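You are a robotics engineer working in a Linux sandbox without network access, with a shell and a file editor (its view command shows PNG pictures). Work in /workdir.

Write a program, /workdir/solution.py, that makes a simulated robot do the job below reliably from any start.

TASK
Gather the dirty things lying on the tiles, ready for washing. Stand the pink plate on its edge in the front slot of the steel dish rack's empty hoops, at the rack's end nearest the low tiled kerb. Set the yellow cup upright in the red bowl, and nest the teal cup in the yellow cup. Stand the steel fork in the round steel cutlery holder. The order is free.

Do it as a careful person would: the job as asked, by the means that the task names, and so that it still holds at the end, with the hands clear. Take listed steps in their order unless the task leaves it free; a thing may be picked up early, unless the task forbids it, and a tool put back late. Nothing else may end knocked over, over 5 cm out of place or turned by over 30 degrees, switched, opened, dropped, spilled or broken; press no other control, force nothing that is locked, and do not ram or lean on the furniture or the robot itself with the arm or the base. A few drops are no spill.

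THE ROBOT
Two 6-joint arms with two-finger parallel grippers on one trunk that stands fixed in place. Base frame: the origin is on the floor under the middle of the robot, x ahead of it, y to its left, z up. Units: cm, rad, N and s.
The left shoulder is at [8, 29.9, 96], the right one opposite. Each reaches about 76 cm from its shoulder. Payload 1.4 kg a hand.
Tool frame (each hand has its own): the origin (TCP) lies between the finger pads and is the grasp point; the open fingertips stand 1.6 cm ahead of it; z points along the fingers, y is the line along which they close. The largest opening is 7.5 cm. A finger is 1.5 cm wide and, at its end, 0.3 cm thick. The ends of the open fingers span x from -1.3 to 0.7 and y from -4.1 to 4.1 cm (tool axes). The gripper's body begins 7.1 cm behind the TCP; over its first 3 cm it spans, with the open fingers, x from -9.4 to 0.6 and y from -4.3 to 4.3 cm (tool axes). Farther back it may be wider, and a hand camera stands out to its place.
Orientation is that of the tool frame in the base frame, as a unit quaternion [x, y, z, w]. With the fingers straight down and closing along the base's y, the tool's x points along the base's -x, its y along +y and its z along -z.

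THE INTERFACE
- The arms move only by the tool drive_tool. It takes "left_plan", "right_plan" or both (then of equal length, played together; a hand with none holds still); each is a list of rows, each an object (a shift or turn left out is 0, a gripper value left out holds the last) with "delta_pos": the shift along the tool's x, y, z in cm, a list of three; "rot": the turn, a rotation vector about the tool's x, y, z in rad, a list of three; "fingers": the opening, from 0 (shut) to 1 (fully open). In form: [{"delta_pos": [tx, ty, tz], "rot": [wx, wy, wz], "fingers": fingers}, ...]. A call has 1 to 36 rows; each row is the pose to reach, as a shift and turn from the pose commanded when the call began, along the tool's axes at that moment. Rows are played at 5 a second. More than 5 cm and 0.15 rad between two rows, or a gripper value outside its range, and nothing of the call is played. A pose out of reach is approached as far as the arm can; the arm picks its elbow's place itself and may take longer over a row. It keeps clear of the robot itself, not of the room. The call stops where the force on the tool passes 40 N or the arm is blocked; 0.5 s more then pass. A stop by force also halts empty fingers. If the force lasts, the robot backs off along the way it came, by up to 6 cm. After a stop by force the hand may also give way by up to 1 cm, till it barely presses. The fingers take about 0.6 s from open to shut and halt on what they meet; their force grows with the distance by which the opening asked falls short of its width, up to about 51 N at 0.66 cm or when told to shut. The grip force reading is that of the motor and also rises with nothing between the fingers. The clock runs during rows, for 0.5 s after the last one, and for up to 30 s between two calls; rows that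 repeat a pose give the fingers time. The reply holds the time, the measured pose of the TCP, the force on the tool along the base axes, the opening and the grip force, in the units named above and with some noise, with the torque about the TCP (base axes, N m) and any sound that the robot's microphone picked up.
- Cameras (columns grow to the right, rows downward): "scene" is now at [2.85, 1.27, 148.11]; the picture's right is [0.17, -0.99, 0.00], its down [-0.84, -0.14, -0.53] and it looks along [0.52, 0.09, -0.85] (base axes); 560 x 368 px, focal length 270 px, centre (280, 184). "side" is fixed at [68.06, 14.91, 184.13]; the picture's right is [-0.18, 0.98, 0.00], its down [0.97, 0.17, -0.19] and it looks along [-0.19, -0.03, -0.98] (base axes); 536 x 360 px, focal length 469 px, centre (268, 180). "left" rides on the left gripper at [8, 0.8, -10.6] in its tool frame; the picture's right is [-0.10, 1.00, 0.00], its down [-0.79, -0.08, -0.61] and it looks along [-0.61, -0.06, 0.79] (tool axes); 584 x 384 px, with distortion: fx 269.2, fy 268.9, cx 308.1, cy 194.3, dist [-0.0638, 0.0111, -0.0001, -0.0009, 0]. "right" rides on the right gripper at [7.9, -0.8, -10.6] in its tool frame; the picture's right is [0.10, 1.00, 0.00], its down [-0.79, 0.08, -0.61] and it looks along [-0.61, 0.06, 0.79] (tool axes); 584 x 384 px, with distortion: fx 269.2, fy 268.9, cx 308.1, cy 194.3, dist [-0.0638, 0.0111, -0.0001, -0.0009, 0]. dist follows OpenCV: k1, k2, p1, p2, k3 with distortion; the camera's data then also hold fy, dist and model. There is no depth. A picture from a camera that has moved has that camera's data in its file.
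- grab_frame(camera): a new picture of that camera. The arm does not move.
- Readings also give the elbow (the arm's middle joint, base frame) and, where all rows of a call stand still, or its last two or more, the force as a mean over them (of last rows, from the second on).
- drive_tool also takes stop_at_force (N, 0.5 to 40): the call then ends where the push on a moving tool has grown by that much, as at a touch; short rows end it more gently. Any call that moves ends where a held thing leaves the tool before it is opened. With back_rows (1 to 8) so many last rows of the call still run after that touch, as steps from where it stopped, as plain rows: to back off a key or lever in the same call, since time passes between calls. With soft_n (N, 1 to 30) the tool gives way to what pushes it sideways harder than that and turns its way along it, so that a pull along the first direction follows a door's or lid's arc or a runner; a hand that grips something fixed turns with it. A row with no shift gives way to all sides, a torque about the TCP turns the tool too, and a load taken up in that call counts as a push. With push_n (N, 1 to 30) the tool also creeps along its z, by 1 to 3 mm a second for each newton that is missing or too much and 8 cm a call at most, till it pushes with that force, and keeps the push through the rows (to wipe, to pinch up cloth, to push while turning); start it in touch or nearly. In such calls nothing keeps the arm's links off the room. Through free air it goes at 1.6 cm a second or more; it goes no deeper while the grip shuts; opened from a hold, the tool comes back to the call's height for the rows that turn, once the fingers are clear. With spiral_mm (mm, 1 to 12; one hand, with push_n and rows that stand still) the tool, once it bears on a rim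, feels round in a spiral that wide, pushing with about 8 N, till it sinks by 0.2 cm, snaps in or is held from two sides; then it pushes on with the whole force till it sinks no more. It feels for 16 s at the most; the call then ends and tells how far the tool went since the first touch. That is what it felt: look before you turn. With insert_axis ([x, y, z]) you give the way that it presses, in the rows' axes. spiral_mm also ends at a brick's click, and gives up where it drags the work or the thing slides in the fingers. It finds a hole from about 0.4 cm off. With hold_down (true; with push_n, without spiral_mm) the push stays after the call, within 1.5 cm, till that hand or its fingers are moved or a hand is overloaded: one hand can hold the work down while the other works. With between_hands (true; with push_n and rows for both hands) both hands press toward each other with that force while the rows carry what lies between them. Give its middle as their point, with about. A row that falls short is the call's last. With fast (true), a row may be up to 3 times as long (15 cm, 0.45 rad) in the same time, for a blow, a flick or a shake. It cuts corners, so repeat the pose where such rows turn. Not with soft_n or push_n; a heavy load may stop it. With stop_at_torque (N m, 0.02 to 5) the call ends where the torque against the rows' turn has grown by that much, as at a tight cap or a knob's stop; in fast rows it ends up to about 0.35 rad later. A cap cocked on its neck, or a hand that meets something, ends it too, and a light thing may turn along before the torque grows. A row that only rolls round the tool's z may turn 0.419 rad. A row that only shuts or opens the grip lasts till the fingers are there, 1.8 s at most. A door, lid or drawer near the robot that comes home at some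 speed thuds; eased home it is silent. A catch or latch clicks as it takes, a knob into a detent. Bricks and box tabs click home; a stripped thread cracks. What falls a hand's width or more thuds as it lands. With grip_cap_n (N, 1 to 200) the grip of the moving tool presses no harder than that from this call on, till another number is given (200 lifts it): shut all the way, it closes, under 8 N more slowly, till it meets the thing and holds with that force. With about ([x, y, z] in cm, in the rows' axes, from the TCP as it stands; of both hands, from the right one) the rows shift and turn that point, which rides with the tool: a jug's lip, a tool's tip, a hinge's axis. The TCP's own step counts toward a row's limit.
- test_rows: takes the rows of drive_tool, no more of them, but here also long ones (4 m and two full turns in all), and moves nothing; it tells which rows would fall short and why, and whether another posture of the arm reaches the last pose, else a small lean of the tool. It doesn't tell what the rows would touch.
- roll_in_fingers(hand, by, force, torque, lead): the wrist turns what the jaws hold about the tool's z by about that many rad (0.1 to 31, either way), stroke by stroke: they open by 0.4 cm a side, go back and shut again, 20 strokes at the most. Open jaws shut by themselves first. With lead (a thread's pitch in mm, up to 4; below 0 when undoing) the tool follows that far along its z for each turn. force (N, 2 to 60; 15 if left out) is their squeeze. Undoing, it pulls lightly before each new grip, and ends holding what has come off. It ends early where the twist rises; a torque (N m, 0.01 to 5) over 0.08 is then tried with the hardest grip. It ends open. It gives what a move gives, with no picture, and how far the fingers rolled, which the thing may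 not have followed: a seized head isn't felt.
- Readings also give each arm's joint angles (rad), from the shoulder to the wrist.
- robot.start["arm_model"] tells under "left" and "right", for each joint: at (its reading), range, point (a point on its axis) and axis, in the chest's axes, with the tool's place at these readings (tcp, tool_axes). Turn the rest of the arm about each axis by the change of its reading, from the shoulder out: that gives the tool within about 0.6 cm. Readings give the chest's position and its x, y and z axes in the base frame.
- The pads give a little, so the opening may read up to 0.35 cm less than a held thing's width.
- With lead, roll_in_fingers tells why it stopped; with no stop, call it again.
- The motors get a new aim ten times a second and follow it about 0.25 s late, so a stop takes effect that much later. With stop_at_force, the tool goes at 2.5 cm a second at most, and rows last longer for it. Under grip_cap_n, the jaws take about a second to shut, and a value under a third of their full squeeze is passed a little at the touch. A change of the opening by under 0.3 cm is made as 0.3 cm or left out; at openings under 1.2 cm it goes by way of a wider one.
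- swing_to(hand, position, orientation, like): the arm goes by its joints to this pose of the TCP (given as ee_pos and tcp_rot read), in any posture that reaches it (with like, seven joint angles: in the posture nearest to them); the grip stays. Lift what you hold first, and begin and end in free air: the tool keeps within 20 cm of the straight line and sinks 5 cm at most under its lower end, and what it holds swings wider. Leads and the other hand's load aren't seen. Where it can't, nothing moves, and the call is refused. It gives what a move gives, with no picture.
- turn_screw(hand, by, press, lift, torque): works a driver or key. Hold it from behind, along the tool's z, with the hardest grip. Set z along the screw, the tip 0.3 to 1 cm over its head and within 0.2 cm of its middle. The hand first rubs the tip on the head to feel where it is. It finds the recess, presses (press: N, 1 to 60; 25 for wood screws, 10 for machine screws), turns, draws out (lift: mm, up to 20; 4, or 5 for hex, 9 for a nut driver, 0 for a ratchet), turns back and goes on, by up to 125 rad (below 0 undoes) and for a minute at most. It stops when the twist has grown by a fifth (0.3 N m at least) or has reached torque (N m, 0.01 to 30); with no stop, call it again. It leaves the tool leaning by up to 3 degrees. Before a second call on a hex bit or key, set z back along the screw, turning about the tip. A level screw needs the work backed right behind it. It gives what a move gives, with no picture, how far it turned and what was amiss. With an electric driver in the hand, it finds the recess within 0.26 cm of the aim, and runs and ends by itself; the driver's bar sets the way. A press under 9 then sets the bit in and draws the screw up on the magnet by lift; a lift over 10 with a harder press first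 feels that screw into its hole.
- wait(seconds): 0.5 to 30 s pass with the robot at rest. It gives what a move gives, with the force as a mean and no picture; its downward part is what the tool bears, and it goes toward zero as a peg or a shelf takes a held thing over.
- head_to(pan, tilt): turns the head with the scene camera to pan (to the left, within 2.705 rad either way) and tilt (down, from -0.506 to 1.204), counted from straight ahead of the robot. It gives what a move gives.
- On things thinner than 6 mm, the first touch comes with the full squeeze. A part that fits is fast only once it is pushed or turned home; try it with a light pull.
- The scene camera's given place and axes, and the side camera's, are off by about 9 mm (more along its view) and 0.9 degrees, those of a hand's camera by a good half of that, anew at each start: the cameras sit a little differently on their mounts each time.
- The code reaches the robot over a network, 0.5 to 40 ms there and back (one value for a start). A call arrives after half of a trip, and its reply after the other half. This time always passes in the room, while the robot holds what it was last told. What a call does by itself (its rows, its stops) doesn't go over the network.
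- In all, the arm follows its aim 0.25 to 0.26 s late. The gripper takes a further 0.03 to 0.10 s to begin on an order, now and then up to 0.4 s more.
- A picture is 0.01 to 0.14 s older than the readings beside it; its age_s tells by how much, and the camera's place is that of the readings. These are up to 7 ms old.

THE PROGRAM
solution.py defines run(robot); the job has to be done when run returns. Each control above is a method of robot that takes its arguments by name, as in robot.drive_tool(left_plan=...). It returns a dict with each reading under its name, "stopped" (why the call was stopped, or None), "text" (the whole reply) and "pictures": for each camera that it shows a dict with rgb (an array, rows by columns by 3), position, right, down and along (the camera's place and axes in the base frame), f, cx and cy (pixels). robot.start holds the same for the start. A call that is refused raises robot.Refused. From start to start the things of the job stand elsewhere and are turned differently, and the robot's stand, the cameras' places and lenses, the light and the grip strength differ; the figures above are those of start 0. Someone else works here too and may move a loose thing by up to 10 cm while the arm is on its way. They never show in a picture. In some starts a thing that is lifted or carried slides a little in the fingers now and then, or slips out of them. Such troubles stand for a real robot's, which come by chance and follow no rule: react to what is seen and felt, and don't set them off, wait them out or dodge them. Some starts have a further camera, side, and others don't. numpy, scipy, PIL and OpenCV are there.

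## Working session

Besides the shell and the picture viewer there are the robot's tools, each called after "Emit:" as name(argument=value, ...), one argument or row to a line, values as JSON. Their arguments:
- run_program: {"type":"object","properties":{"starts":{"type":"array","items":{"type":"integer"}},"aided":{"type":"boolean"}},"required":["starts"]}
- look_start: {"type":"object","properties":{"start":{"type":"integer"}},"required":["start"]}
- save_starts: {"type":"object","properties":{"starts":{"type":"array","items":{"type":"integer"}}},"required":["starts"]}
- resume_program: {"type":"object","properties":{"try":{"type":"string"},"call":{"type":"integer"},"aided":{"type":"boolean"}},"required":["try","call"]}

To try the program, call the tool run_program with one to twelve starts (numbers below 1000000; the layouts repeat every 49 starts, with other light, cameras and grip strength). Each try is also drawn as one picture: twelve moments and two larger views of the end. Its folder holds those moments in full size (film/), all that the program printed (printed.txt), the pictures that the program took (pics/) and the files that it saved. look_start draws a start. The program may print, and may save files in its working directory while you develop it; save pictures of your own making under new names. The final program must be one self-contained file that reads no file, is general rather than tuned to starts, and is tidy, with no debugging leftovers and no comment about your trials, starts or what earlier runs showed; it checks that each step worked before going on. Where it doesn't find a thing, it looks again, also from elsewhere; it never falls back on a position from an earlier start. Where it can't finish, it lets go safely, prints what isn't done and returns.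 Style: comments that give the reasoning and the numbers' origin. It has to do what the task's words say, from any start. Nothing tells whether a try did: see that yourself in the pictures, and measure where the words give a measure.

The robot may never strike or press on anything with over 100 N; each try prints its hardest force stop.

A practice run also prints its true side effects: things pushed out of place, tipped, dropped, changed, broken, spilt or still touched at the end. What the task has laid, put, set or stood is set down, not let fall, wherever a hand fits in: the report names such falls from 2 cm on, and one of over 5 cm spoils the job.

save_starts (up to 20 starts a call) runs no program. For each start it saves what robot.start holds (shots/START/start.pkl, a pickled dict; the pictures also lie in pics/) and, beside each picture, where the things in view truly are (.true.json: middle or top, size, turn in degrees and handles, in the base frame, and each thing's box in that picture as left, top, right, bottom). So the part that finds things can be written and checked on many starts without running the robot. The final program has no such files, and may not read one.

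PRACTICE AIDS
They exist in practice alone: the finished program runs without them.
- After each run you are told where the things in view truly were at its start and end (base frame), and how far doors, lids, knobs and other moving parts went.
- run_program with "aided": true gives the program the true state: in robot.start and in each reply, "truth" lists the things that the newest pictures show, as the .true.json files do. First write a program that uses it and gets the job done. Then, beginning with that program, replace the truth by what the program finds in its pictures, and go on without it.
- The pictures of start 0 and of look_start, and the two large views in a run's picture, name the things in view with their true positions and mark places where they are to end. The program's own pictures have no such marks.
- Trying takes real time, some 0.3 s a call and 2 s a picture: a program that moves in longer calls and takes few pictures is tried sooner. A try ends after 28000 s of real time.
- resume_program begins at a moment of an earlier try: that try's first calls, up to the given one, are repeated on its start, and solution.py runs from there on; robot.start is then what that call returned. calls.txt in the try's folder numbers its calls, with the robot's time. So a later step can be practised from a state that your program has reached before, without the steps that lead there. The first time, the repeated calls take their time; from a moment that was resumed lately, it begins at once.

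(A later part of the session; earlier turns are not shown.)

```bash
cd /workdir && cat src/p6_job.py; cat dev/t_replay.py; cat dev/lib.py
```

```text
# --------------------------------------------------------------------------------------------
# Knowing the place: where the things are, where they belong, and from where to see them
# --------------------------------------------------------------------------------------------
WORK_MIDDLE = np.array([-35.0, -12.0, TILES])
YELLOW_SEAT, TEAL_SEAT = 76.0, 80.5            # the bowl's floor; the taper stops a cup 4.5 cm higher
UNKNOWN_THINGS = (COUNTER_EDGE, -10, -52, 24, 0, HOLDER_TOP + 0.5)   # all of them fit under this box
LOOKOUTS = [(-48, -22), (-48, 8), (-28, 5), (-30, -30), (-48, -40), (-36, -12)]   # cover the tiles


def pointing(heading, pitch, roll=0.0):
    """A tool orientation: fingers down, raised by pitch toward the heading, then rolled."""
    return turn(2, heading) @ turn(1, -pitch) @ FINGERS_DOWN @ turn(2, roll)


def in_slot(x, lean, up=0.0, spin=0.0):
    """The plate on edge, hollow side to the front and leaning that way; spin turns it in itself.

    Its rim rests at x on the two rails, 7.9 cm to each side and thus 7.2 cm below its middle.
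    """
    return (shift(x, -0.3, RAIL_TOP - 0.1 + up) @ turn(1, -lean) @ shift(z=7.2)
            @ turn(1, -math.pi / 2) @ shift(z=-3.3) @ turn(2, spin))


class Workplace:
    def __init__(self, robot):
        self.robot, self.reading = robot, robot.start
        self.base = None                       # the robot's base in the room frame
        self.plate = Round("pink plate", PLATE_RINGS, (-55, -10), 0.24, PLATE_SPHERES)
        self.bowl = Round("red bowl", BOWL_RINGS, (-10, 22), 0.45)
        self.yellow = Round("yellow cup", CUP_RINGS, (26, 65), 0.42, CUP_SPHERES)
        self.teal = Round("teal cup", CUP_RINGS, (160, 205), 0.28, CUP_SPHERES)
        self.holder = Round("cutlery holder", HOLDER_RINGS)
        self.fork = Thing("fork", FORK_POINTS, FORK_SPHERES)
        self.dishes = [self.bowl, self.teal, self.yellow, self.plate]
        self.things = [*self.dishes, self.holder, self.fork]
        self.placed = set()                    # the things last seen where they belong
        self.doubtful = set()                  # those that may have fallen over
        self.fork_may_stand = False            # from when it is let go until it is seen on the tiles
        self.searching = True                  # while so, something unseen may be anywhere
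        self.last_overview = None              # the head's picture from before the last step
        self.arms = [Arm(self, "left"), Arm(self, "right")]

    def other(self, arm):
        return self.arms[arm is self.arms[0]]

    def obstacles(self, arm, ignore=(), hollow=()):
        """Boxes, cylinders and spheres to keep clear of; the hand may reach into hollow things."""
        boxes = np.vstack([FIXED_BOXES, UNKNOWN_THINGS]) if self.searching else FIXED_BOXES
        cylinders, spheres = list(FIXED_CYLINDERS), [PAN_HANDLE, *self.other(arm).spheres()]
        for thing in self.things:
            if thing.pose is None or thing in ignore or thing is arm.thing:
                continue
            points = carry(thing.pose, thing.points)
            if thing is self.holder and self.fork_may_stand:
                cylinders.append((*thing.pose[:2, 3], 9, 94))        # the handle may lean any way
            if thing is self.fork:
                spheres.append(carry_spheres(thing.pose, thing.spheres))
            elif thing in hollow:
                spheres.append(np.column_stack([points, np.full(len(points), 0.2)]))
            else:
                middle = (points.min(0) + points.max(0))[:2] / 2
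                cylinders.append((*middle, np.linalg.norm(points[:, :2] - middle, axis=1).max(),
                                  points[:, 2].max()))
        return boxes, np.array(cylinders), np.vstack(spheres)

    # ---- the head camera ----

    def set_base(self, view, camera):
        """Takes the stand from a head picture; the counter is level, so only its turn counts."""
        stand = camera @ inverse(view.pose)
        x, y, _ = carry(inverse(stand), WORK_MIDDLE)
        self.base = shift(*WORK_MIDDLE[:2]) @ turn(2, math.atan2(stand[1, 0], stand[0, 0])) @ shift(-x, -y)
        self.scene_correction = inverse(self.base @ view.pose) @ camera

    def find_room(self):
        view = View(self.reading["pictures"]["scene"])
        pan = self.reading["head pan, tilt"][0]
        for aside in (0, 0.5, -0.5, None):
            camera, match = locate_room(view)
            if match > 0.12:                   # 0.15 with half of the hoops hidden, 0.3 with all
                self.set_base(view, camera)
                x, y, z = carry(inverse(self.base), WORK_MIDDLE + (8, 0, 0)) - (0, 0, 148)
                self.robot.head_to(pan=math.atan2(y, x), tilt=min(1.2, math.atan2(-z, math.hypot(x, y))))
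                return
            if aside is not None:
                self.robot.head_to(pan=pan + aside, tilt=0.8)
                view = View(self.robot.grab_frame(camera="scene")["pictures"]["scene"])
        raise Trouble("the dish rack is not in sight")

    def overview(self):
        view = View(self.robot.grab_frame(camera="scene")["pictures"]["scene"])
        view = view.at(self.base @ view.pose @ self.scene_correction)
        x, _, agreeing = register(view, np.diag([0.4] * 3 + [0.4 * DEG] * 3) ** 2)
        return view.at(view.pose @ twist(x)) if agreeing >= 8 else view

    # ---- the hand cameras ----

    def park(self, arm):
        """Folds an arm that is over the tiles out to its own side, as far as the room allows."""
        hand, _ = arm.spheres()
        if hand[:, 1].max() < -44 or hand[:, 1].min() > 40:
            return
        obstacles = self.obstacles(arm)
        postures = [np.array([-yaw * DEG, lean, 1.65 - lean, 1.45, math.pi / 2, 0])
                    for yaw in range(70, -21, -10) for lean in (-0.1, -0.3)]
        for goal in sorted(postures, key=lambda q: -min(arm.clearance(q, obstacles), 5))[:3]:
            try:
                if np.abs(arm.q - goal).max() > 0.1:
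                    arm.travel(goal)
                return
            except Trouble as trouble:
                print(f"parking: {trouble}")

    def viewpoints(self, arm, target):
        """Free postures from which the hand camera sees the target past the fingers, with costs."""
        obstacles, found = self.obstacles(arm), []
        x, y, _ = target - carry(self.base, (6, 30 * arm.side, 0))
        sight = arm.eye[:3, :3] @ unit((0, -0.3, 1))         # the picture's free upper half
        for distance, pitch, swing, roll in itertools.product(
                (28, 34, 42), (-15, 0, 15, 30, 45), (0, -35, 35), (0, -70, 70)):
            pose = (shift(*target) @ pointing(math.atan2(y, x) + swing * DEG, pitch * DEG, roll * DEG)
                    @ shift(*-(arm.eye[:3, 3] + distance * sight)))
            q = arm.posture(pose)
            if slack(q) > 0.15 and arm.clearance(q, obstacles) > 4.5:
                slant = math.acos(-(pose[:3, :3] @ sight)[2])
                line = np.linspace((*target, 0), (*(pose @ arm.eye)[:3, 3], 4), 15)
                hidden = box_gaps(carry_spheres(inverse(self.base), line), OWN_BOXES).min() < 0
                found.append((distance / 10 + 3 * slant + abs(swing) / 50 + abs(roll) / 80 + 3 * hidden, q))
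        return sorted(found, key=lambda f: f[0])

    def calibrate(self, arm, poses):
        """Shows the tile joints to the hand camera until the fingertips' place in these poses is known."""
        postures = [arm.posture(pose) for pose in poses]
        for target in ((-36, -12), (-32, -6), (-40, -22), (-36, -12), (-42, -6)):
            worst = max(postures, key=arm.unsureness)
            if arm.unsureness(worst) < 0.28:
                return
            choices = self.viewpoints(arm, np.array([*target, TILES]))[:40]
            if choices:
                arm.travel(min(choices, key=lambda c: arm.unsureness(worst, after=c[1]) + c[0] / 60)[1])
                arm.look(overrule=True)
        if max(map(arm.unsureness, postures)) > 0.7:
            raise Trouble(f"the {arm.name} hand camera finds no tile joints")

    def look_at(self, spot, earlier=()):
        """A picture of a spot by an empty hand, 30 degrees off the earlier ones; None if none gets there."""
        target = np.array([*spot, TILES + 3])

        def cost(choice):
            cost, arm, q = choice
            sight = unit((arm.tool(q) @ arm.eye)[:3, 3] - target)
            return cost + sum(12 * max(0, sight @ unit(view.pose[:3, 3] - target) - 0.85) for view in earlier)

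        choices = [(cost + 10 * arm.boxed_in, arm, q) for arm in self.arms if arm.thing is None
                   for cost, q in self.viewpoints(arm, target)]
        for _, arm, q in sorted(choices, key=cost)[:3]:
            try:
                if self.other(arm).thing is None:
                    self.park(self.other(arm))
                self.calibrate(arm, [arm.tool(q)])
                arm.travel(q)
                return arm.look(overrule=True)
            except Trouble as trouble:
                print(f"looking: {trouble}")
        return None

    # ---- finding the things ----

    def goal(self, thing):
        """Where a round thing belongs, if it has such a place."""
        if thing is self.plate:
            return in_slot(-0.5, 0)
        if thing is not self.bowl and self.bowl.pose is not None:
            return shift(*self.bowl.pose[:2, 3], YELLOW_SEAT if thing is self.yellow else TEAL_SEAT)
        return None

    def in_place(self, thing, pose):
        """Whether this pose is the thing's goal. The plate may lean by 20 degrees on a hoop."""
        goal = self.goal(thing)
        if goal is None or pose is None:
            return False
        off = np.abs(carry(pose, thing.middle) - carry(goal, thing.middle))
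        tilt = math.acos(min(1, pose[:3, 2] @ goal[:3, 2]))
        return np.all(off < (2.8, 2.8, 2.2)) and tilt < (32 if thing is self.plate else 14) * DEG

    def holder_clue(self, views):
        return max((search_holder(view, self.dishes) for view in views), key=lambda fit: fit[1])

    def fork_clue(self, views):
        """Where the stained tines suggest the fork, and how strongly; views that agree add up."""
        last = FORK_RESTS[0] if self.fork.pose is None else way_up(self.fork.pose)
        best = (None, 0.0)
        for rest, likelihood in zip(FORK_RESTS, FORK_ODDS) if len(views) > 1 else [(last, 1)]:
            fits = [fit for fit in (search_fork(view, self.things[:-1], rest) for view in views) if fit[1] > 0]
            for pose, _ in sorted(fits, key=lambda fit: -fit[1]):
                support = sum(score for other, score in fits if np.all(np.less(apart(pose, other), (2, 0.15))))
                if likelihood * support > best[1]:
                    best = (pose, likelihood * support)
        return best

    def see_fork(self, views):
        """Only the edges in a hand picture tell which way up a fork lies that may have fallen."""
        pose, support = self.fork_clue(views)
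        if pose is None or len(views) == 1:
            return pose if support > FORK_CLUE and self.fork not in self.doubtful else None
        choices = [(likelihood, [fit_fork(view, pose, rest) for view in views[1:]])
                   for rest, likelihood in zip(FORK_RESTS, FORK_ODDS)]
        _, fits = max(choices, key=lambda choice: sum((choice[0] * score) ** 4 for _, score in choice[1]))
        close, score = max(fits, key=lambda fit: fit[1])
        if score > (0.33 if support > FORK_CLUE else 0.42):
            return close
        return pose if support > FORK_CLUE and len(views) > 3 else None

    def see(self, views, thing):
        """The thing's pose if the views show it clearly enough, else None."""
        if thing is self.holder:
            pose, score = self.holder_clue(views)
            return pose if score > 0.26 else None                    # it scores 0.3 or more, others 0.2
        if thing is self.fork:
            return self.see_fork(views)
        goal = self.goal(thing)
        if thing is self.yellow and self.teal in self.placed:
            return goal                        # mostly hidden, but nothing else holds the teal cup there
        # One outline fits a standing thing as well as a lying or a raised one, so one view will
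        # only do for a thing that is untouched or still where it was.
        at_goal, was_there = LOOSE if thing is self.plate else SLIDING / 2, self.in_place(thing, thing.pose)
        if thing.pose is not None and thing not in self.doubtful:
            start, spread = (goal, at_goal) if was_there else (thing.pose, SLIDING / 2)
            for view in views:
                pose, share = fit_outline([view], thing, start, spread)
                if share > 0.5 and self.in_place(thing, pose) == was_there:
                    return pose
        spots = colour_spots(views, thing)
        fits = [best_fit(views, thing, [shift(*spot, TILES) for spot in spots], SLIDING)]
        if len(views) == 1:
            return fits[0][0] if thing.pose is None and thing not in self.doubtful and fits[0][1] > 0.45 else None
        if goal is not None:
            fits.append(fit_outline(views, thing, goal, at_goal))
        if thing.pose is not None or thing in self.doubtful:
            pose, share = best_fit(views, thing, tumbled(views, thing), LOOSE)
            if pose is not None:               # with more freedom it always fits a little better
                fits += [(pose, share / 1.15), fit_outline(views, thing, settled(thing, pose), SLIDING)]
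        pose, share = max(fits, key=lambda fit: fit[1])
        return pose if share > (1.05 if thing in self.doubtful else 0.6) else None

    def hints(self, views, thing):
        """Spots where something like the thing shows, too faintly to be sure."""
        if thing is self.fork:
            pose, support = self.fork_clue(views)
            return [carry(pose, fork_points(3.0))[:2]] if support > FORK_CLUE / 2 else []
        if thing is self.holder:
            pose, score = self.holder_clue(views)
            return [pose[:2, 3]] if score > 0.18 else []
        return colour_spots(views, thing)

    def search(self, views, thing):
        """Adds hand pictures until a thing is seen: where it seems to show, where it was, all over."""
        pose = self.see(views[:1], thing)
        if pose is None and len(views) > 1:
            pose = self.see(views, thing)
        spots, looks = ([] if thing.pose is None else [thing.pose[:2, 3]]) + LOOKOUTS, 0
        while pose is None and spots:
            hints = self.hints(views, thing) if looks % 4 < 3 else []
            view, looks = self.look_at(hints[0] if hints else spots.pop(0), views), looks + 1
            if view is not None:
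                views.append(view)
                pose = self.see(views, thing)
        return pose

    def fork_stands(self, views):
        """Whether the fork was let go inside the holder, and does not lie on the tiles now.

        Steel may not show against steel; where its handle does, that outweighs a faint clue on the tiles.
        """
        fork, holder = self.fork.pose, self.holder.pose
        if fork is None or holder is None or math.dist(fork[:3, 3], (*holder[:2, 3], HOLDER_TOP - 2)) > 6:
            return False
        views += filter(None, [self.look_at(holder[:2, 3], views)])
        return self.fork_clue(views)[1] < FORK_CLUE * (1 + new_handle(self.last_overview, views[0], holder))

    def survey(self):
        """Finds all things anew: with the head, and what that leaves open with the hands."""
        self.searching = True
        for arm in self.arms:
            self.park(arm)
        views = [self.overview()]
        for thing in self.things:
            if thing is self.fork and (thing in self.placed or self.fork_stands(views)):
                self.placed.add(thing)
                continue
            thing.pose = self.search(views, thing)
            if thing.pose is None:
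                self.doubtful.add(thing)
            else:
                self.doubtful.discard(thing)
            self.placed.discard(thing)
            if thing in self.dishes and self.in_place(thing, thing.pose):
                self.placed.add(thing)
        self.fork_may_stand &= self.fork.pose is None or self.fork in self.placed
        for arm in self.arms:
            self.park(arm)
        self.searching, self.last_overview = False, views[0]
from lib import *
import lib
from multiprocessing import Pool
s0,_=load(0)
def stated(s,name):
    side=1 if name=='left' else -1
    return inverse(forward(side,np.delete(s[name+'_joint angles'],2)))@View(s['pictures'][name]).pose
def pic(p):
    d=json.load(open(p)); d['rgb']=cv2.imread(p[:-5]+'.png')[...,::-1].copy(); return d
class R:
    def grab_frame(s,camera): return {'pictures':{camera:s.p}}
calls=[]
_reg=lib.register
def reg(view,prior,*a):
    r=_reg(view,prior,*a); calls.append((len(a),r)); return r
lib.register=reg
def draw(v0,v1,txt):
    im=v0.rgb.copy()
    for v,col in((v0,(255,0,0)),(v1,(0,255,0))):
      for axis,place,a,b in TILE_JOINTS:
        p=np.full((30,3),TILES); p[:,axis]=place; p[:,1-axis]=np.linspace(a,b,30)
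        for q in v.project(p):
            if q[0]!=-999 and abs(q).max()<2000: cv2.circle(im,tuple(int(round(c)) for c in q),1,col,-1)
    cv2.putText(im,txt,(5,15),0,.5,(255,255,0),1); return im
def one(run):
    D=f'/workdir/runs/{run}/pics/'
    if not os.path.exists(D+'000_scene.json'): return run,None
    r=R(); r.start=dict(s0); r.start['pictures']={c:pic(D+f'000_{c}.json') for c in('scene','left','right')}
    for n,side in(('left',1),('right',-1)):
        q=backward(side,View(r.start['pictures'][n]).pose@inverse(stated(s0,n))); r.start[n+'_joint angles']=np.insert(q,2,0)
    w=Workplace(r); v=View(r.start['pictures']['scene']); cam,m=locate_room(v)
    if m<=0.12: return run,None
    w.set_base(v,cam); out=[]
    for p in sorted(glob.glob(D+'*.json')):
        b=os.path.basename(p)[:-5]
        if '.' in b: continue
        k,c=b.split('_')
        if k=='000' or c not in('left','right'): continue
        a=w.arms[c=='right']; r.p=pic(p); calls.clear()
        q=backward(a.side,View(r.p).pose@inverse(a.stated_eye)); before=a.tool(q) if q is not None else None
        v0=View(r.p).at(a.camera(q)[0]) if q is not None else None; v1=a.look()
        n=max(r_[2] for l,r_ in calls if l); f=max([r_[2] for l,r_ in calls if not l] or [0])
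        out.append((k+c[0],int(n),int(f),round(float(apart(before,a.tool(q))[0]),1) if q is not None else -1))
        if f>1.4*n+5: cv2.imwrite(f'/tmp/trig_{run}_{k}.png',draw(v0,v1,f'{run} {k} {n} {f}')[...,::-1])
    return run,out
if __name__=='__main__':
    print([ (stated(load(i)[0],'left')[:3,3]) for i in (0,1,2,3)])
    runs=sys.argv[1:] or [os.path.basename(os.path.dirname(p)) for p in sorted(glob.glob('/workdir/runs/*/pics')) if os.path.basename(os.path.dirname(p))[:3] in ('029','030','031','033','037','040','049','057')]
    with Pool(2) as p:
        for run,out in p.imap(one,runs[::-1]):
            if out is None: print(run,'-'); continue
            print(run,len(out),out if len(sys.argv)>1 else [o for o in out if o[2]>1.4*o[1]+5],flush=True)
import sys,pickle,glob,json,time,os
sys.path.insert(0,'/workdir/dev')
for f in sorted(glob.glob('/workdir/'+os.environ.get('SRC','src')+'/p[0-9]*.py')): exec(compile(open(f).read(),f,'exec'))
np.set_printoptions(precision=2,suppress=True,linewidth=170)
def load(i):
    s=pickle.load(open(f'/workdir/shots/{i}/start.pkl','rb'))
    T={}
    for f in glob.glob(f'/workdir/shots/{i}/pics/*.true.json'):
        for t in json.load(open(f))['things']: T[t['name']]=t
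    return s,T
def trueroom(T):
    t=T['left front plate slot']; return inverse(shift(t['top'][0],t['top'][1])@turn(2,math.radians(t['yaw']+90)))
_C=None
def regview(i,cam='scene'):
    global _C
    if _C is None: _C=pickle.load(open('/workdir/dev/cams.pkl','rb'))
    s,T=load(i); c=_C[(i,cam)]; G=shift(*c.t); G[:3,:3]=c.R
    return View(s['pictures'][cam]).at(G)
def views(run):
    out=[]; f=open((glob.glob(f'/workdir/runs/{run}/views.pkl')+glob.glob(f'/workdir/runs/{run}*/views.pkl'))[0],'rb')
    while True:
        try: L=pickle.load(f)
        except EOFError: return out
        for n,d,T,g,*more in (L if isinstance(L,list) else [L]):
            v=View.__new__(View); v.__dict__=d; v.toolpose=T; v.gap=g; v.cam=n; v.more=more
            v.grey=np.log(cv2.cvtColor(v.rgb,cv2.COLOR_RGB2GRAY).astype(np.float32)+12); v.hsv=cv2.split(cv2.cvtColor(v.rgb.astype(np.float32),cv2.COLOR_RGB2HSV)); out.append(v)
def mk():
    return dict(plate=Round("pink plate", PLATE_RINGS, (-55, -10), 0.24),bowl=Round("red bowl", BOWL_RINGS, (-10, 22), 0.45),yellow=Round("yellow cup", CUP_RINGS, (26, 65), 0.42),teal=Round("teal cup", CUP_RINGS, (160, 205), 0.28))
def overlay(v,items,text=''):
    im=v.rgb.copy()
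    for th,P in items:
        if th.hues:
            cs,_=cv2.findContours(th.coloured(v),cv2.RETR_LIST,cv2.CHAIN_APPROX_NONE); cv2.drawContours(im,cs,-1,(0,0,255),1)
        if P is not None:
            cs,_=cv2.findContours(convex_mask(v,carry(P,th.points)),cv2.RETR_LIST,cv2.CHAIN_APPROX_NONE); cv2.drawContours(im,cs,-1,(0,255,0),1)
    cv2.putText(im,text,(5,15),0,.5,(255,255,0),1); return im
def sheet(ims,cols=3,out='/workdir/m0.png',size=(584,384)):
    ims=[cv2.resize(i,size) if i.shape[1::-1]!=size else i for i in ims]
    while len(ims)%cols: ims.append(ims[0]*0)
    cv2.imwrite(out,np.vstack([np.hstack(ims[k:k+cols]) for k in range(0,len(ims),cols)])[...,::-1])
```

```bash
cd /workdir && cat dev/t_plan.py; ls dev; cat src/p4_space.py
```

```text
from fake import *
import lib
def look(self,**kw):
    _,slope,prior=self.camera(self.q); self.doubt=self.doubt-self.doubt@slope.T@np.linalg.solve(prior+PICTURE_NOISE,slope@self.doubt); self.place.looks+=1
Arm.look=look; Job.refit=lambda s,v,t:None; Job.look_in_hand=lambda s,a:None; Job.overview=lambda s:None; Job.see=lambda s,v,t:None; Job.close=lambda s,a,g:(a.fingers(g.widths[0]),True)[1]
_e=easiest; OUT=[]
def e(o,t):
    o=list(o); r=_e(o,t); fn=sys._getframe(1).f_code.co_name
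    if isinstance(r[0],Arm): OUT.append(f'{t.name[:4] if fn=="set_cup" else fn} {r[0].name[0]} {min(x[0] for x in o):.1f}'+(f' l{r[2]/DEG:.0f} s{r[3]/DEG:.0f}' if fn=='rack_plate' else '')+(f' x{carry(r[1].hold,(0,0,1.5))[0]:.0f} f{np.sign(r[1].hold[0,0]):+.0f} t{math.asin(r[1].hold[0,2])/DEG:.0f} s{math.asin(r[1].hold[1,0])/DEG:.0f}' if t.name=='fork' and fn!='slide' else ''))
    return r
lib.easiest=e
def go(i,seed=0):
    j=fakejob(i); OUT.clear(); j.looks=0; t0=time.time(); [a.rise() for a in j.arms]
    if seed:
        rng=np.random.default_rng(seed*100+i); th=j.things[rng.integers(6)]
        for _ in range(200):
            a=rng.uniform(0,6.3); P=shift(*rng.uniform(5,10)*np.array([math.cos(a),math.sin(a)]))@th.pose; pts=carry(P,th.points)
            if -56<P[0,3] and pts[:,0].max()<-13 and pts[:,1].max()<23 and np.linalg.norm(pts[:,:2]-(-36,-63),axis=1).min()>16 and all(np.linalg.norm(pts[:,:2]-o.pose[:2,3],axis=1).min()>getattr(o,'radius',1)+1 and np.linalg.norm(P[:2,3]-o.pose[:2,3])>6 for o in j.things if o is not th): OUT.append(f'[{th.name} {P[:2,3].round()}]'); th.pose=P; break
    if os.environ.get('FORK'):
        j.yellow.pose=j.goal(j.yellow); j.teal.pose=j.goal(j.teal); j.plate.pose=j.goal(j.plate)
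    for st,th in ((j.set_yellow,j.yellow),(j.nest_teal,j.teal),(j.rack_plate,j.plate),(j.stand_fork,j.fork))[3*bool(os.environ.get('FORK')):]:
      for rep in range(4):
        try:
            j.searching=True
            for a in j.arms: j.park(a)
            j.searching=False; j.fork_may_stand=False
            st()
            if th is j.fork and th.pose[2,3]>81 or th is not j.fork and j.in_place(th,th.pose): j.placed.add(th); break
        except Trouble as t:
            import traceback
            OUT.append(f'!!{th.name}: {str(t)[:40]} @'+'/'.join(f'{f.name}:{f.lineno}' for f in traceback.extract_tb(t.__traceback__)[1:-1]))
            try: j.recover()
            except Trouble as t: OUT.append(f'!!!{t}')
            break
    try:
        j.searching=True
        for a in j.arms: j.park(a)
    except Trouble as t: OUT.append(f'!!!{t}')
    return f'{i} '+' | '.join(OUT)+f' rows {j.robot.rows} looks {j.looks} {time.time()-t0:.0f}s'
if __name__=='__main__':
    from multiprocessing import Pool
    seed=int(sys.argv[1]); L=[int(a) for a in sys.argv[2:]] or range(40)
    with Pool(2) as p:
        for r in p.starmap(go,[(i,seed) for i in L]): print(r)
__pycache__
base.py
build.sh
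c_cups.py
c_exit.py
c_seat.py
data.py
dbg.py
e1.py
e2.py
e3.py
e4.py
e_cup.py
e_drop.py
e_fork.py
e_fork2.py
e_guard.py
e_plate1.py
e_plate2.py
e_push.py
e_top.py
ed.py
fake.py
fk.pkl
fkfit.pkl
fkpar.npy
flex.pkl
forkloop.py
fres.pkl
fset.py
herr.pkl
hold.pkl
hset.py
lib.py
mont.py
mv.py
pile.pkl
probe.py
reg.py
resume.py
stand.pkl
t2.py
t3.py
t4.py
t_34.py
t_404.py
t_404b.py
t_a.py
t_b.py
t_c.py
t_cal.py
t_clue.py
t_crop.py
t_crop2.py
t_crop3.py
t_cupv.py
t_edge.py
t_f18.py
t_fh.py
t_fit.py
t_fit2.py
t_fk.py
t_fk2.py
t_fk3.py
t_fk4.py
t_fk5.py
t_fk6.py
t_fland.py
t_flex.py
t_flex2.py
t_fork.py
t_fork2.py
t_fs.py
t_fs2.py
t_fs3.py
t_geom.py
t_grips.py
t_guard.py
t_guard2.py
t_guard3.py
t_h2.py
t_h3.py
t_hold.py
t_ih.py
t_ih2.py
t_ih3.py
t_land.py
t_margin.py
t_move.py
t_moved.py
t_nest.py
t_noway.py
t_noway2.py
t_park.py
t_pile.py
t_pile2.py
t_pile3.py
t_pile4.py
t_pile5.py
t_pl.py
t_pl2.py
t_plan.py
t_press.py
t_probe.py
t_q.py
t_replay.py
t_room.py
t_sf.py
t_shape.py
t_shape2.py
t_shelf.py
t_slip.py
t_slip2.py
t_sp.py
t_st.py
t_stand.py
t_stand2.py
t_stand3.py
t_steel.py
t_steel2.py
t_thr.py
t_thr2.py
t_thr3.py
t_thr4.py
t_thr5.py
t_tight.py
t_v.py
t_v2.py
t_v3.py
t_wide.py
t_x.py
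t_y.py
t_z.py
thr.pkl


# --------------------------------------------------------------------------------------------
# Free space. The robot and its load are clouds of spheres (x, y, z, radius); the room is made
# of boxes and upright cylinders.
# --------------------------------------------------------------------------------------------
FIXED_BOXES = np.array([                       # x from, to; y from, to; z from, to
    (-200, 200, -200, 200, 0, TILES),          # the counter's level
    (37, 200, -200, 200, 0, 250),              # back wall
    (-200, 200, -200, -95, 0, 250),            # side wall
    (-60, 37, -95, -77.5, 0, 104),             # ledge along it
    (-48, 37, -95, -82, 0, 135),               # what stands on the ledge
    (-45, -41, -90, -65.5, 109.5, 122),        # tap
    (-51, -41, -76, -71.5, 118, 122.5),        # its lever
    (-31, 37, 24, 33, 0, 80),                  # kerb
    (-11.5, 30, -62, 9.5, 0, RAIL_TOP + 0.3),  # rack up to its rails
    (-12, 0, -7, 13, 0, 78),                   # slab under the rack's foot
    (-21, -10, -35, -27, 0, 77.1),             # scouring sponge
    (2.4, 30, -9, 9, 0, 95),                   # hoops behind the slot
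    (-3.6, -2.2, -6, 6, 0, 94.8),              # the first hoop, its top
    (-3.6, -2.2, -9, 9, 0, 92.5),              # and its flanks
    (-6, 30, -62, -9.5, 0, 104),               # dishes in the rack
    (28, 37, -64, 11, 0, 125),                 # the rack's tall back
    (-30, -14, -71, -53.5, 0, 96.5),           # handle of the wok turner, and the pot's far handle
    (-54.5, -48, -65, -55, 84, 88)], float)    # the pot's near handle
FIXED_CYLINDERS = [(-36, -63, 14.8, 88)]       # x, y, radius, top: the wash pot
# A pan's handle sticks out of the rack. A touch would upset the dishes on it, so it is made 6 mm thicker.
PAN_HANDLE = np.linspace((-16.4, -17.2, 92.8, 2.2), (-4, -23.8, 88, 2.2), 9)
# The robot's shelf and mast in the base frame, from where test_rows says that a hand would meet them.
OWN_BOXES = np.array([(-10, 14.7, -41.7, 41.7, 80.3, 86), (-12, 7, -7, 7, 0, 160)], float)

FINGER_SPHERES = np.array([                    # y counted outward from the pad
    (-0.15, 0.15, 1.15, 0.5), (-0.7, 0.3, -0.3, 1.0), (-0.6, 0.7, -2.5, 1.1), (-3.0, 0.3, -2.5, 1.0),
    (-0.8, 1.3, -5.0, 1.5), (-3.5, 0.8, -5.0, 1.5), (-6.0, 0.3, -5.0, 1.0),
    (-1.0, 1.8, -7.5, 1.6), (-4.4, 1.5, -7.5, 1.8), (-7.8, 1.0, -7.5, 1.6)])
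HAND_SPHERES = np.array(
    [(x, y, -8.8, 1.9) for x in (-7.7, -4.4, -1.1) for y in (-2.7, 0, 2.7)]        # the jaws' slide
    + [(-4.4, 0, -12.5, 3.6), (-4.4, 0, -16.6, 4.0)]                               # the motors
    + [(2.0, 0, -12.0, 1.8), (5.2, 0, -12.0, 1.8), (8.7, 0, -11.7, 2.8)])          # the camera
LINK_SPHERES = (
    np.array([(0, 0, 11, 4.5), (0, 0, 18, 5.0), (0, 0, 26, 6.5)]),                 # upper arm
    np.array([(-5, 0, 2, 6.0), (-6, 0, 9, 4.5), (-6, 0, 15, 4.2), (-6, 0, 20, 4.2), (-6, 0, 24.5, 4.5)]),
    np.array([(0, 0, 3.5, 4.0), (6, 0, 0, 4.0), (4.5, 0, 4.5, 3.5)]))              # wrist link


def hand_spheres(gap):
    finger = FINGER_SPHERES + (0, gap / 2, 0, 0)
    return np.vstack([finger, finger * (1, -1, 1, 1), HAND_SPHERES])


def carry_spheres(pose, spheres):
    return np.column_stack([carry(pose, spheres[:, :3]), spheres[:, 3]])


def box_gaps(spheres, boxes):
    beyond = np.maximum(boxes[:, 0::2] - spheres[:, None, :3], spheres[:, None, :3] - boxes[:, 1::2])
    outside = np.linalg.norm(np.maximum(beyond, 0), axis=2) + np.minimum(beyond.max(2), 0)
    return outside - spheres[:, 3:]


def cylinder_gaps(spheres, cylinders):
    cylinders = np.asarray(cylinders, float)
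    aside = np.linalg.norm(spheres[:, None, :2] - cylinders[:, :2], axis=2) - cylinders[:, 2]
    above = spheres[:, 2:3] - cylinders[:, 3]
    outside = np.hypot(np.maximum(aside, 0), np.maximum(above, 0))
    return outside + np.minimum(np.maximum(aside, above), 0) - spheres[:, 3:]


def sphere_gaps(spheres, others):
    return np.linalg.norm(spheres[:, None, :3] - others[:, :3], axis=2) - spheres[:, 3:] - others[:, 3]
```

```bash
cd /workdir && cat src/p5_arm.py; grep -n "def on_tiles" -A40 src/p3_things.py
```

```text
# --------------------------------------------------------------------------------------------
# An arm: where it truly is, and how it gets elsewhere
# --------------------------------------------------------------------------------------------
# The readings are off by an offset at each joint (most at the wrist), by a shift of the arm's
# foot, by a small turn of the hand camera about the fingertips and by the shoulder's sag under
# the outstretched arm. Their usual sizes, from comparing hand pictures with readings:
ARM_ERRORS = np.r_[np.array([0.9, 0.9, 0.9, 2.7, 2.2, 2.7]) * DEG, 1.2, 1.0, 0.6, [0.3 * DEG] * 3, 0.6 * DEG]
USUAL_SAG = 1.4 * DEG
PICTURE_NOISE = np.diag([0.12] * 3 + [0.3 * DEG] * 3) ** 2     # what those errors leave unexplained
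LEAST_SLACK = 0.07                             # the robot itself keeps 0.05 rad off the joints' ends


def true_joints(q, errors):
    outreach = math.sin(q[1]) + 0.6 * math.sin(q[1] + q[2] - FOREARM_KINK) - 0.9   # the shoulder's load
    return q + errors[:6] + (0, (USUAL_SAG + errors[12]) * outreach, 0, 0, 0, 0)


class Arm:
    def __init__(self, place, name):
        self.place, self.name, self.side = place, name, 1 if name == "left" else -1
        self.errors, self.doubt = np.zeros(len(ARM_ERRORS)), np.diag(ARM_ERRORS ** 2)
        self.thing, self.held = None, None     # what the hand holds, and its pose in the tool frame
        self.shyness = 0.0                     # further distance to keep from the robot's body
        self.boxed_in = False                  # whether it found no way the last time
        view = View(place.reading["pictures"][name])
        self.stated_eye = inverse(forward(self.side, self.q)) @ view.pose
        self.eye = fit_hand_camera(view.at(self.stated_eye), self.gap)

    @property
    def q(self):
        return np.delete(self.place.reading[self.name + "_joint angles"], 2)   # the third is fixed

    @property
    def gap(self):
        return self.place.reading[self.name + "_finger_gap"]

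    @property
    def gripping(self):
        """Empty fingers shut to nothing, and fingers that have come loose press with nothing."""
        return self.gap > 0.15 and self.place.reading[self.name + "_grasp_force"] > 5

    def tool(self, q=None, errors=None):
        """The tool's true pose in the room at the joint readings q."""
        q, errors = self.q if q is None else q, self.errors if errors is None else errors
        return self.place.base @ shift(*errors[6:9]) @ forward(self.side, true_joints(q, errors))

    def posture(self, tool):
        """The joint readings at which the tool truly has this pose; None if out of reach."""
        q = backward(self.side, inverse(self.place.base @ shift(*self.errors[6:9])) @ tool)
        return None if q is None else 2 * q - true_joints(q, self.errors)

    def camera(self, q):
        """The hand camera's pose, how it changes with the errors, and its covariance."""
        def pose(errors):
            return self.tool(q, errors) @ twist(np.r_[0, 0, 0, errors[9:12]]) @ self.eye

        back = inverse(pose(self.errors))
        slope = jacobian(lambda errors: untwist(back @ pose(errors)), self.errors)
        return inverse(back), slope, slope @ self.doubt @ slope.T + PICTURE_NOISE

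    def look(self, overrule=False):
        """Takes a hand picture. Its tile joints place it, and correct the arm's errors as well.

        A stray line may have misled an earlier look. With overrule, which is for ordinary postures,
        what was learnt is set aside if the joints then fit far better.
        """
        view = View(self.place.robot.grab_frame(camera=self.name)["pictures"][self.name])
        q = backward(self.side, view.pose @ inverse(self.stated_eye))
        pose, slope, prior = self.camera(self.q if q is None else q)
        view = view.at(pose)
        # Joints are only found within 3 cm, so try several starts while the wrist is still unsure.
        variances, ways = np.linalg.eigh(prior[3:, 3:])
        spans = [(0, -1.5, 1.5) if variance > DEG ** 2 else (0,) for variance in variances]
        spread = prior[:, 3:] @ ways / np.sqrt(variances)
        fits = [register(view, prior, spread @ span) for span in itertools.product(*spans)]
        x, posterior, agreeing = max(fits, key=lambda fit: fit[2])
        if overrule:
            first_doubt = np.diag(ARM_ERRORS ** 2)
            first_prior = slope @ first_doubt @ slope.T + PICTURE_NOISE
            afresh = register(view, first_prior)
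            if afresh[2] > 1.4 * agreeing + 5:
                self.doubt, prior, (x, posterior, agreeing) = first_doubt, first_prior, afresh
        if agreeing >= 4 and x @ np.linalg.solve(prior, x) < 40:
            gain = self.doubt @ slope.T @ np.linalg.inv(prior)       # a Kalman filter's update
            self.errors = self.errors + gain @ x
            self.doubt = self.doubt - gain @ (prior - posterior) @ gain.T
            view = view.at(view.pose @ twist(x))
        view.grey[hand_mask(view, view.pose @ inverse(self.eye), self.gap)] = np.nan
        return view

    def unsureness(self, q, after=None):
        """Standard deviation (cm) of the fingertips' place at q, now or after a look from a posture."""
        doubt = self.doubt
        if after is not None:
            _, slope, prior = self.camera(after)
            doubt = doubt - doubt @ slope.T @ np.linalg.solve(prior + PICTURE_NOISE, slope @ doubt)
        slope = jacobian(lambda errors: self.tool(q, errors)[:3, 3], self.errors)
        return math.sqrt(np.trace(slope @ doubt @ slope.T))

    # ---- free space ----

    def hand(self, gap=None, loaded=True):
        """The spheres of the hand and its load, in the tool frame."""
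        hand = hand_spheres(self.gap if gap is None else gap)
        if self.thing and loaded:
            return np.vstack([hand, carry_spheres(self.held, self.thing.spheres)])
        return hand

    def spheres(self, q=None, hand=None):
        """The hand's spheres and the links' spheres, in the room."""
        foot = self.place.base @ shift(*self.errors[6:9])
        *frames, tool = links(self.side, true_joints(self.q if q is None else q, self.errors))
        return (carry_spheres(foot @ tool, self.hand() if hand is None else hand),
                np.vstack([carry_spheres(foot @ f, s) for f, s in zip(frames, LINK_SPHERES)]))

    def own_room(self, q, hand):
        """How much nearer the robot lets the hand come to its body; it goes by the readings.

        It keeps 1.9 cm, of which the large spheres already hold a part.
        """
        gaps = box_gaps(carry_spheres(forward(self.side, q), hand), OWN_BOXES).min(1)
        return (gaps - np.where(hand[:, 3] < 2, 1.9, 0.7)).min() - self.shyness

    def gaps(self, q, obstacles, gap=None, working=False):
        """The distance to each obstacle. At work the load is left out and the tips may touch the tiles."""
        boxes, cylinders, others = obstacles
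        local = self.hand(gap, loaded=not working)
        hand, arm = self.spheres(q, local)
        both = np.vstack([hand, arm + (0, 0, 0, 0.7)])      # the looks place the hand better than the links
        to_boxes = box_gaps(both, boxes)
        fingers_to_tiles = to_boxes[:2 * len(FINGER_SPHERES), 0]
        fingers_to_tiles[fingers_to_tiles > -0.3] += 3 * working
        to_itself = sphere_gaps(hand, arm[:4]).min() + 2    # the arm's own shape is known better
        return np.hstack([to_boxes.min(0), cylinder_gaps(both, cylinders).min(0),
                          sphere_gaps(both, others).min(), self.own_room(q, local), to_itself])

    def clearance(self, q, obstacles, gap=None, working=False):
        return self.gaps(q, obstacles, gap, working).min()

    def may_glide(self, goal, obstacles, margin):
        """Whether a pose close by is in reach and, within the margin, no nearer to any obstacle."""
        q = self.posture(goal)
        return slack(q) > 0.05 and np.all(self.gaps(q, obstacles) > np.minimum(self.gaps(self.q, obstacles), margin))

    def steps(self, start, end, length=3.2):
        """Postures after start up to end, turning all joints evenly; a row allows 5 cm, 0.15 rad."""
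        count = 1
        while True:
            path = [start + (end - start) * k / count for k in range(count + 1)]
            poses = [forward(self.side, q) for q in path]
            worst = max(max(d / length, a / (0.035 * length))
                        for d, a in map(apart, poses, poses[1:]))
            if worst <= 1:
                return path[1:]
            count = max(count + 1, math.ceil(count * worst))

    def route(self, start, end, obstacles, gap, lead=0):
        """The shortest free way between two postures on a map of others; None if there is none.

        For lead cm from a tight start, the way need not gain any room.
        """
        ends = [(self.tool(q)[:3, 3], self.gaps(q, obstacles, gap)) for q in (start, end)]
        ends = [(point, np.minimum(gaps, max(gaps[gaps > 0].min(), 0.7))) for point, gaps in ends]

        def free(q):
            # 2.5 cm covers the soft arm's lag. Near a tighter start or end less has to do, but an
            # obstacle's generous outline that is already entered there must be left more steeply.
            at = self.tool(q)[:3, 3]
            needed = [room - 0.2 + np.where(room < -1, 0.3, 0.15) * max(0, math.dist(at, point) - spared)
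                      for (point, room), spared in zip(ends, (lead, 0))]
            return np.all(self.gaps(q, obstacles, gap) > np.minimum(2.5, np.minimum(*needed)))

        if all(map(free, self.steps(start, end))):
            return self.steps(start, end)
        line = [start + (end - start) * k for k in (0, 0.25, 0.5, 0.75, 1)]
        stops = [self.posture(shift(z=up) @ self.tool(q)) for q in line for up in (2, 4, 7, 11, 16, 22)]
        stops += [self.posture(self.tool(q) @ shift(z=-back)) for q in (start, end) for back in (3, 7)]
        stops += [self.posture(shift(*aside) @ self.tool(start)) for aside in circle(9, 0 if lead else 2, 24)]
        random = np.random.default_rng(0)
        stops += [q + random.normal(size=6) * width for q in line for width in np.linspace(0.08, 0.7, 90)]
        stops = np.array([start, end] + [q for q in stops if slack(q) > LEAST_SLACK and free(q)])
        places = np.column_stack([[self.tool(q)[:3, 3] for q in stops], 15 * stops])
        lengths = np.linalg.norm(places[:, None] - places, axis=2) + 1
        legs = {}                              # only the legs of a shortest way get checked
        while len(legs) < 1500:
            total, before = dijkstra(lengths, indices=0, return_predecessors=True)
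            if total[1] == math.inf:
                break
            path, b = [], 1
            while b:
                a = before[b]
                if (a, b) not in legs:
                    leg = self.steps(stops[a], stops[b])
                    legs[a, b] = leg if all(map(free, leg[len(leg) // 2:] + leg[:len(leg) // 2])) else None
                if legs[a, b] is None:
                    lengths[a, b] = lengths[b, a] = math.inf
                    break
                path, b = legs[a, b] + path, a
            else:
                return path
        return None

    # ---- moving ----

    def drive(self, rows, **options):
        robot = self.place.robot
        try:
            self.place.reading = robot.drive_tool(**{self.name + "_plan": rows}, **options)
        except robot.Refused as refusal:
            raise Trouble(f"a move of the {self.name} arm was refused: {refusal}") from refusal

    def play(self, path, gap=None, **options):
        """Drives through postures. Rows count from the last command, which is near the reading."""
        while path:
            here = inverse(forward(self.side, self.q))
            rows = []
            for q in path[:36]:
                six = untwist(here @ forward(self.side, q))
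                if rows and np.linalg.norm(six[3:]) > 2.8:           # a rotation vector flips at pi
                    break
                rows.append({"delta_pos": six[:3].tolist(), "rot": six[3:].tolist()})
                if gap is not None:
                    rows[-1]["fingers"] = gap / FULL_GAP
            end, path = path[len(rows) - 1], path[len(rows):]
            self.drive(rows, **options)
            if "meet the robot's body" in self.place.reading["text"] and apart(self.tool(), self.tool(end))[0] > 1:
                self.shyness += 0.4
                raise Trouble(f"the {self.name} arm is held off the robot's own body")
            if self.place.reading["stopped"]:
                raise Trouble(f"the {self.name} arm was stopped: {self.place.reading['stopped']}")
            if path:
                path = self.steps(self.q, path[0]) + path[1:]

    def fingers(self, gap, **options):
        self.drive([{"fingers": gap / FULL_GAP}] * 2, **options)

    def travel(self, goal, gap=None):
        """Goes through free space to a posture."""
        if goal is None:
            raise Trouble(f"the {self.name} arm cannot reach")
        trip = self.q, goal, self.place.obstacles(self), max(self.gap, gap or 0)
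        path = self.route(*trip)
        if path is None and self.thing:        # a load under the robot's shelf has to be drawn out level
            path = self.route(*trip, lead=9)
        self.boxed_in = path is None
        if self.boxed_in:
            raise Trouble(f"the {self.name} arm has no free way")
        self.play(path, gap)
        if apart(self.tool(), self.tool(goal))[0] > 4.5:             # sag and friction make up to 3 cm
            raise Trouble(f"the {self.name} arm has caught on something")

    def glide(self, goal, step=1.2, within=None):
        """Moves the tool straight to a pose.

        With within (cm) it goes on till the joints' friction is made up for, which is for free
        air only. Without, it is one move, and a touch at mid reach presses with 6 N for each cm too far.
        """
        for _ in range(4):
            distance, angle = apart(self.tool(), goal)
            count = max(1, math.ceil(max(distance / step, angle / (0.04 * step))))
            path = [self.posture(pose) for pose in between(self.tool(), goal, count)]
            if any(q is None for q in path):
                raise Trouble(f"the {self.name} arm cannot reach")
            self.play(path)
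            distance, angle = apart(self.tool(), goal)
            if within is None or max(distance, 8 * angle) < within:
                return

    def lower(self, goal, press=0.3):
        """Comes down to a pose in which something rests; returns how far above it that ended."""
        # The arm gives way with the square of its lever, so a folded one comes slower and aims less deep.
        give = min(1, math.dist(forward(self.side, self.q)[:2, 3], (6, 30 * self.side)) / 45) ** 2
        for _ in range(2):
            self.glide(shift(z=-press * give) @ goal, step=0.4 + 0.4 * give)
            above = self.tool()[2, 3] - goal[2, 3]
            # The joints' friction holds back 1.6 cm at most, and shows as less than 8 N upward.
            if not 0.3 < above < 1.6 or self.place.reading[self.name + "_force"][2] > 8:
                break
        return above

    def rise(self):
        """The open fingers may begin astride the pot's rim; straight up is the sure way off it."""
        obstacles, goal = self.place.obstacles(self), shift(z=6) @ self.tool()
        if self.clearance(self.q, obstacles) < 4:
            self.boxed_in = not self.may_glide(goal, obstacles, 2.5)
            if not self.boxed_in:
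                self.glide(goal)

    def back_out(self, up=0.0):
        """Draws the open fingers straight back, and that much up, clear of what they were around."""
        obstacles, raised = self.place.obstacles(self, ignore=self.place.things), shift(z=up) @ self.tool()
        for goal in raised @ shift(z=-6), raised @ shift(z=-4), shift(z=5) @ self.tool():
            if self.may_glide(goal, obstacles, 0):
                self.glide(goal, within=0.8)
                return
145:def on_tiles(thing, spot, yaw, tilt):
146-    """A round thing that touches the tiles, its middle over the spot and its axis tilted toward yaw."""
147-    turned = turn(2, yaw) @ turn(1, tilt) @ shift(*-thing.middle)
148-    return shift(*spot, TILES - carry(turned, thing.points)[:, 2].min()) @ turned
149-
150-
151-def settled(thing, pose):
152-    """The pose nearest to this one in which the thing stands, lies or stands upside down on the tiles."""
153-    tilt = min((0, LYING, math.pi), key=lambda tilt: abs(math.cos(tilt) - pose[2, 2]))
154-    return on_tiles(thing, carry(pose, thing.middle)[:2], math.atan2(pose[1, 2], pose[0, 2]), tilt)
155-
156-
157-LYING = 80 * DEG                               # a lying cup's taper raises its axis by 10 degrees
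158-CUP_RINGS = [(2.45, 0), (2.8, 1), (3.2, 3), (3.45, 5), (3.72, 8.05)]
159-BOWL_RINGS = [(3.7, 0), (5.2, 1), (6.0, 2), (6.7, 4), (7.9, 6.5)]
160-PLATE_RINGS = [(5.5, 0), (10.8, 3.3), (10.75, 3.45)]
161-HOLDER_RINGS = [(4.9, 0), (4.9, 6), (4.9, 9), (5.0, 11.5)]
162-CUP_SPHERES = np.array([(0, 0, 2.4, 2.9), (0, 0, 5.3, 3.7)])
163-PLATE_SPHERES = np.array([(*point, 1.5) for point in circle(9.3, 2.7, 16)]
164-                         + [(*point, 2.0) for point in circle(5.3, 1.7, 8)])
```

```bash
cd /workdir/dev && cat fake.py; cat t_land.py | head -60
```

```text
from lib import *
import lib
class FakeRobot:
    """ideal kinematic robot"""
    class Refused(Exception): pass
    def __init__(s,st): s.start=st; s.r=dict(st); s.rows=0; s.calls=0
    def drive_tool(s,left_plan=None,right_plan=None,**k):
        h,sd,rows=('left',1,left_plan) if left_plan else ('right',-1,right_plan)
        T=forward(sd,np.delete(s.r[h+'_joint angles'],2)); prev=T; s.r=dict(s.r); s.calls+=1
        for r in rows:
            P=T@twist(np.r_[r.get('delta_pos',[0]*3),r.get('rot',[0]*3)]); d=apart(P,prev); assert d[0]<5 and d[1]<.15,d; prev=P; s.rows+=1
            if 'fingers' in r: s.r[h+'_finger_gap']=max(.7,7.5*r['fingers']); s.r[h+'_grasp_force']=20
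        s.r[h+'_joint angles']=np.insert(backward(sd,P),2,0); s.r['stopped']=None; s.r['text']=''
        return s.r
    def head_to(s,**k): return s.r
def fakejob(i,cls=None):
    s,T=load(i); lib.fit_hand_camera=lambda v,g:v.pose
    j=(cls or Job)(FakeRobot(s)); j.base=trueroom(T); j.T=T
    for th,ns in ((j.plate,['pink plate']),(j.bowl,['red bowl','dirty bowl']),(j.yellow,['yellow cup']),(j.teal,['teal cup']),(j.holder,['steel spoon holder','spoon holder'])):
        t=T[[n for n in ns if n in T][0]]; c=carry(j.base,t.get('centre') or t['top']); th.pose=shift(c[0],c[1],75)
    t=T['fork']; j.fork.pose=j.base@shift(t['centre'][0],t['centre'][1],75)@turn(2,t['yaw']*DEG)
    return j
"""planner coverage for things that have landed anywhere: t_land.py KIND N"""
from t_plan import *
import t_plan
def free(j,th,P,gap=0.0):
    sp=carry_spheres(P,th.spheres); sp[:,3]*=.35 if th is j.fork else 1
    b,c,o=j.obstacles(j.arms[0],(th,),hollow=(j.bowl,j.plate))
    for t in (j.bowl,j.plate):
        if t is not th and t.pose[2,3]<76: c=np.vstack([c,(*t.pose[:2,3],5.5,78)])
    return carry(P,getattr(th,'middle',(0,0,0)))[0]>-56 and min(box_gaps(sp,b[1:]).min(),cylinder_gaps(sp,c).min(),sphere_gaps(sp,o).min())>gap
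def go2(kind,n):
    i=n%40; j=fakejob(i); OUT.clear(); j.looks=0; t0=time.time(); rng=np.random.default_rng(n)
    for a in j.arms: j.park(a)
    j.searching=False
    th,st={'fork':(j.fork,j.stand_fork),'yellow':(j.yellow,j.set_yellow),'teal':(j.teal,j.nest_teal),'plate':(j.plate,j.rack_plate)}[kind]
    for t in {'fork':(j.yellow,j.teal,j.plate),'yellow':(),'teal':(j.yellow,),'plate':(j.yellow,j.teal)}[kind]+((j.plate,) if os.environ.get('NOPLATE') else ()): t.pose=j.goal(t); j.placed.add(t)
    a=th.pose[:2,3]; b={'fork':j.holder.pose[:2,3],'plate':np.array([-22,0])}.get(kind,j.bowl.pose[:2,3])
    while True:
        xy=a+(b-a)*rng.uniform(0,.8)+rng.normal(size=2)*(4 if kind=='fork' else 7); Y=turn(2,rng.uniform(0,6.3))
        if kind=='fork': k=rng.choice(4,p=(.7,.1,.1,.1)); P=shift(*xy,75)@Y@FORK_RESTS[k]
        elif kind=='plate': k=0; P=shift(*xy,75)
        elif os.environ.get('BOWL'):
            k=rng.uniform(45,85); P=on_tiles(th,j.bowl.pose[:2,3],math.atan2(Y[1,0],Y[0,0]),k*DEG); P=shift(*Y[:2,0]*rng.uniform(0,1),1)@P
            while np.any((lambda p:np.linalg.norm(p[:,:2],axis=1)+.3>np.interp(p[:,2],[0,1,2,4,6.5,6.6],[3.7,5.2,6,6.7,7.9,99]))(carry(inverse(j.bowl.pose)@P,th.points))): P=shift(z=.1)@P
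            k=f'{k:.0f} z{carry(P,th.middle)[2]:.1f}'; xy=P[:2,3]; break
        else: k=int(rng.random()<.15); P=on_tiles(th,xy,math.atan2(Y[1,0],Y[0,0]),(LYING,math.pi)[k])
        if free(j,th,P): break
    th.pose=P; head=f'{n} [{xy.round()} {math.atan2(Y[1,0],Y[0,0])/DEG:.0f} r{k} holder {np.linalg.norm(carry(P,th.points)[:,:2]-j.holder.pose[:2,3],axis=1).min()-5:.1f}] '
    for rep in range(4):
        try:
            j.fork_may_stand=False; st()
            if th in j.placed or th is not j.fork and j.in_place(th,th.pose): return True,head+' | '.join(OUT)+f' {time.time()-t0:.0f}s'
            for a in j.arms: j.park(a)
            if 'cup' in th.name: th.pose=settled(th,th.pose); OUT.append(f'tilt {math.acos(th.pose[2,2])/DEG:.0f}')
        except Trouble as t:
            import traceback
            OUT.append(f'!!{str(t)[:24]} @'+'/'.join(f'{f.name}' for f in traceback.extract_tb(t.__traceback__)[1:-1])); break
    return False,head+' | '.join(OUT)
if __name__=='__main__':
    from multiprocessing import Pool
    L=range(int(sys.argv[2])) if len(sys.argv)==3 else map(int,sys.argv[2:])
    with Pool(2) as p: R=p.starmap(go2,[(sys.argv[1],n) for n in L],1)
    print(sum(r[0] for r in R),'of',len(R),'direct',sum(r[0] and '|' not in r[1] for r in R))
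    for ok,s in R:
        if not ok or os.environ.get('ALL'): print(s)
```

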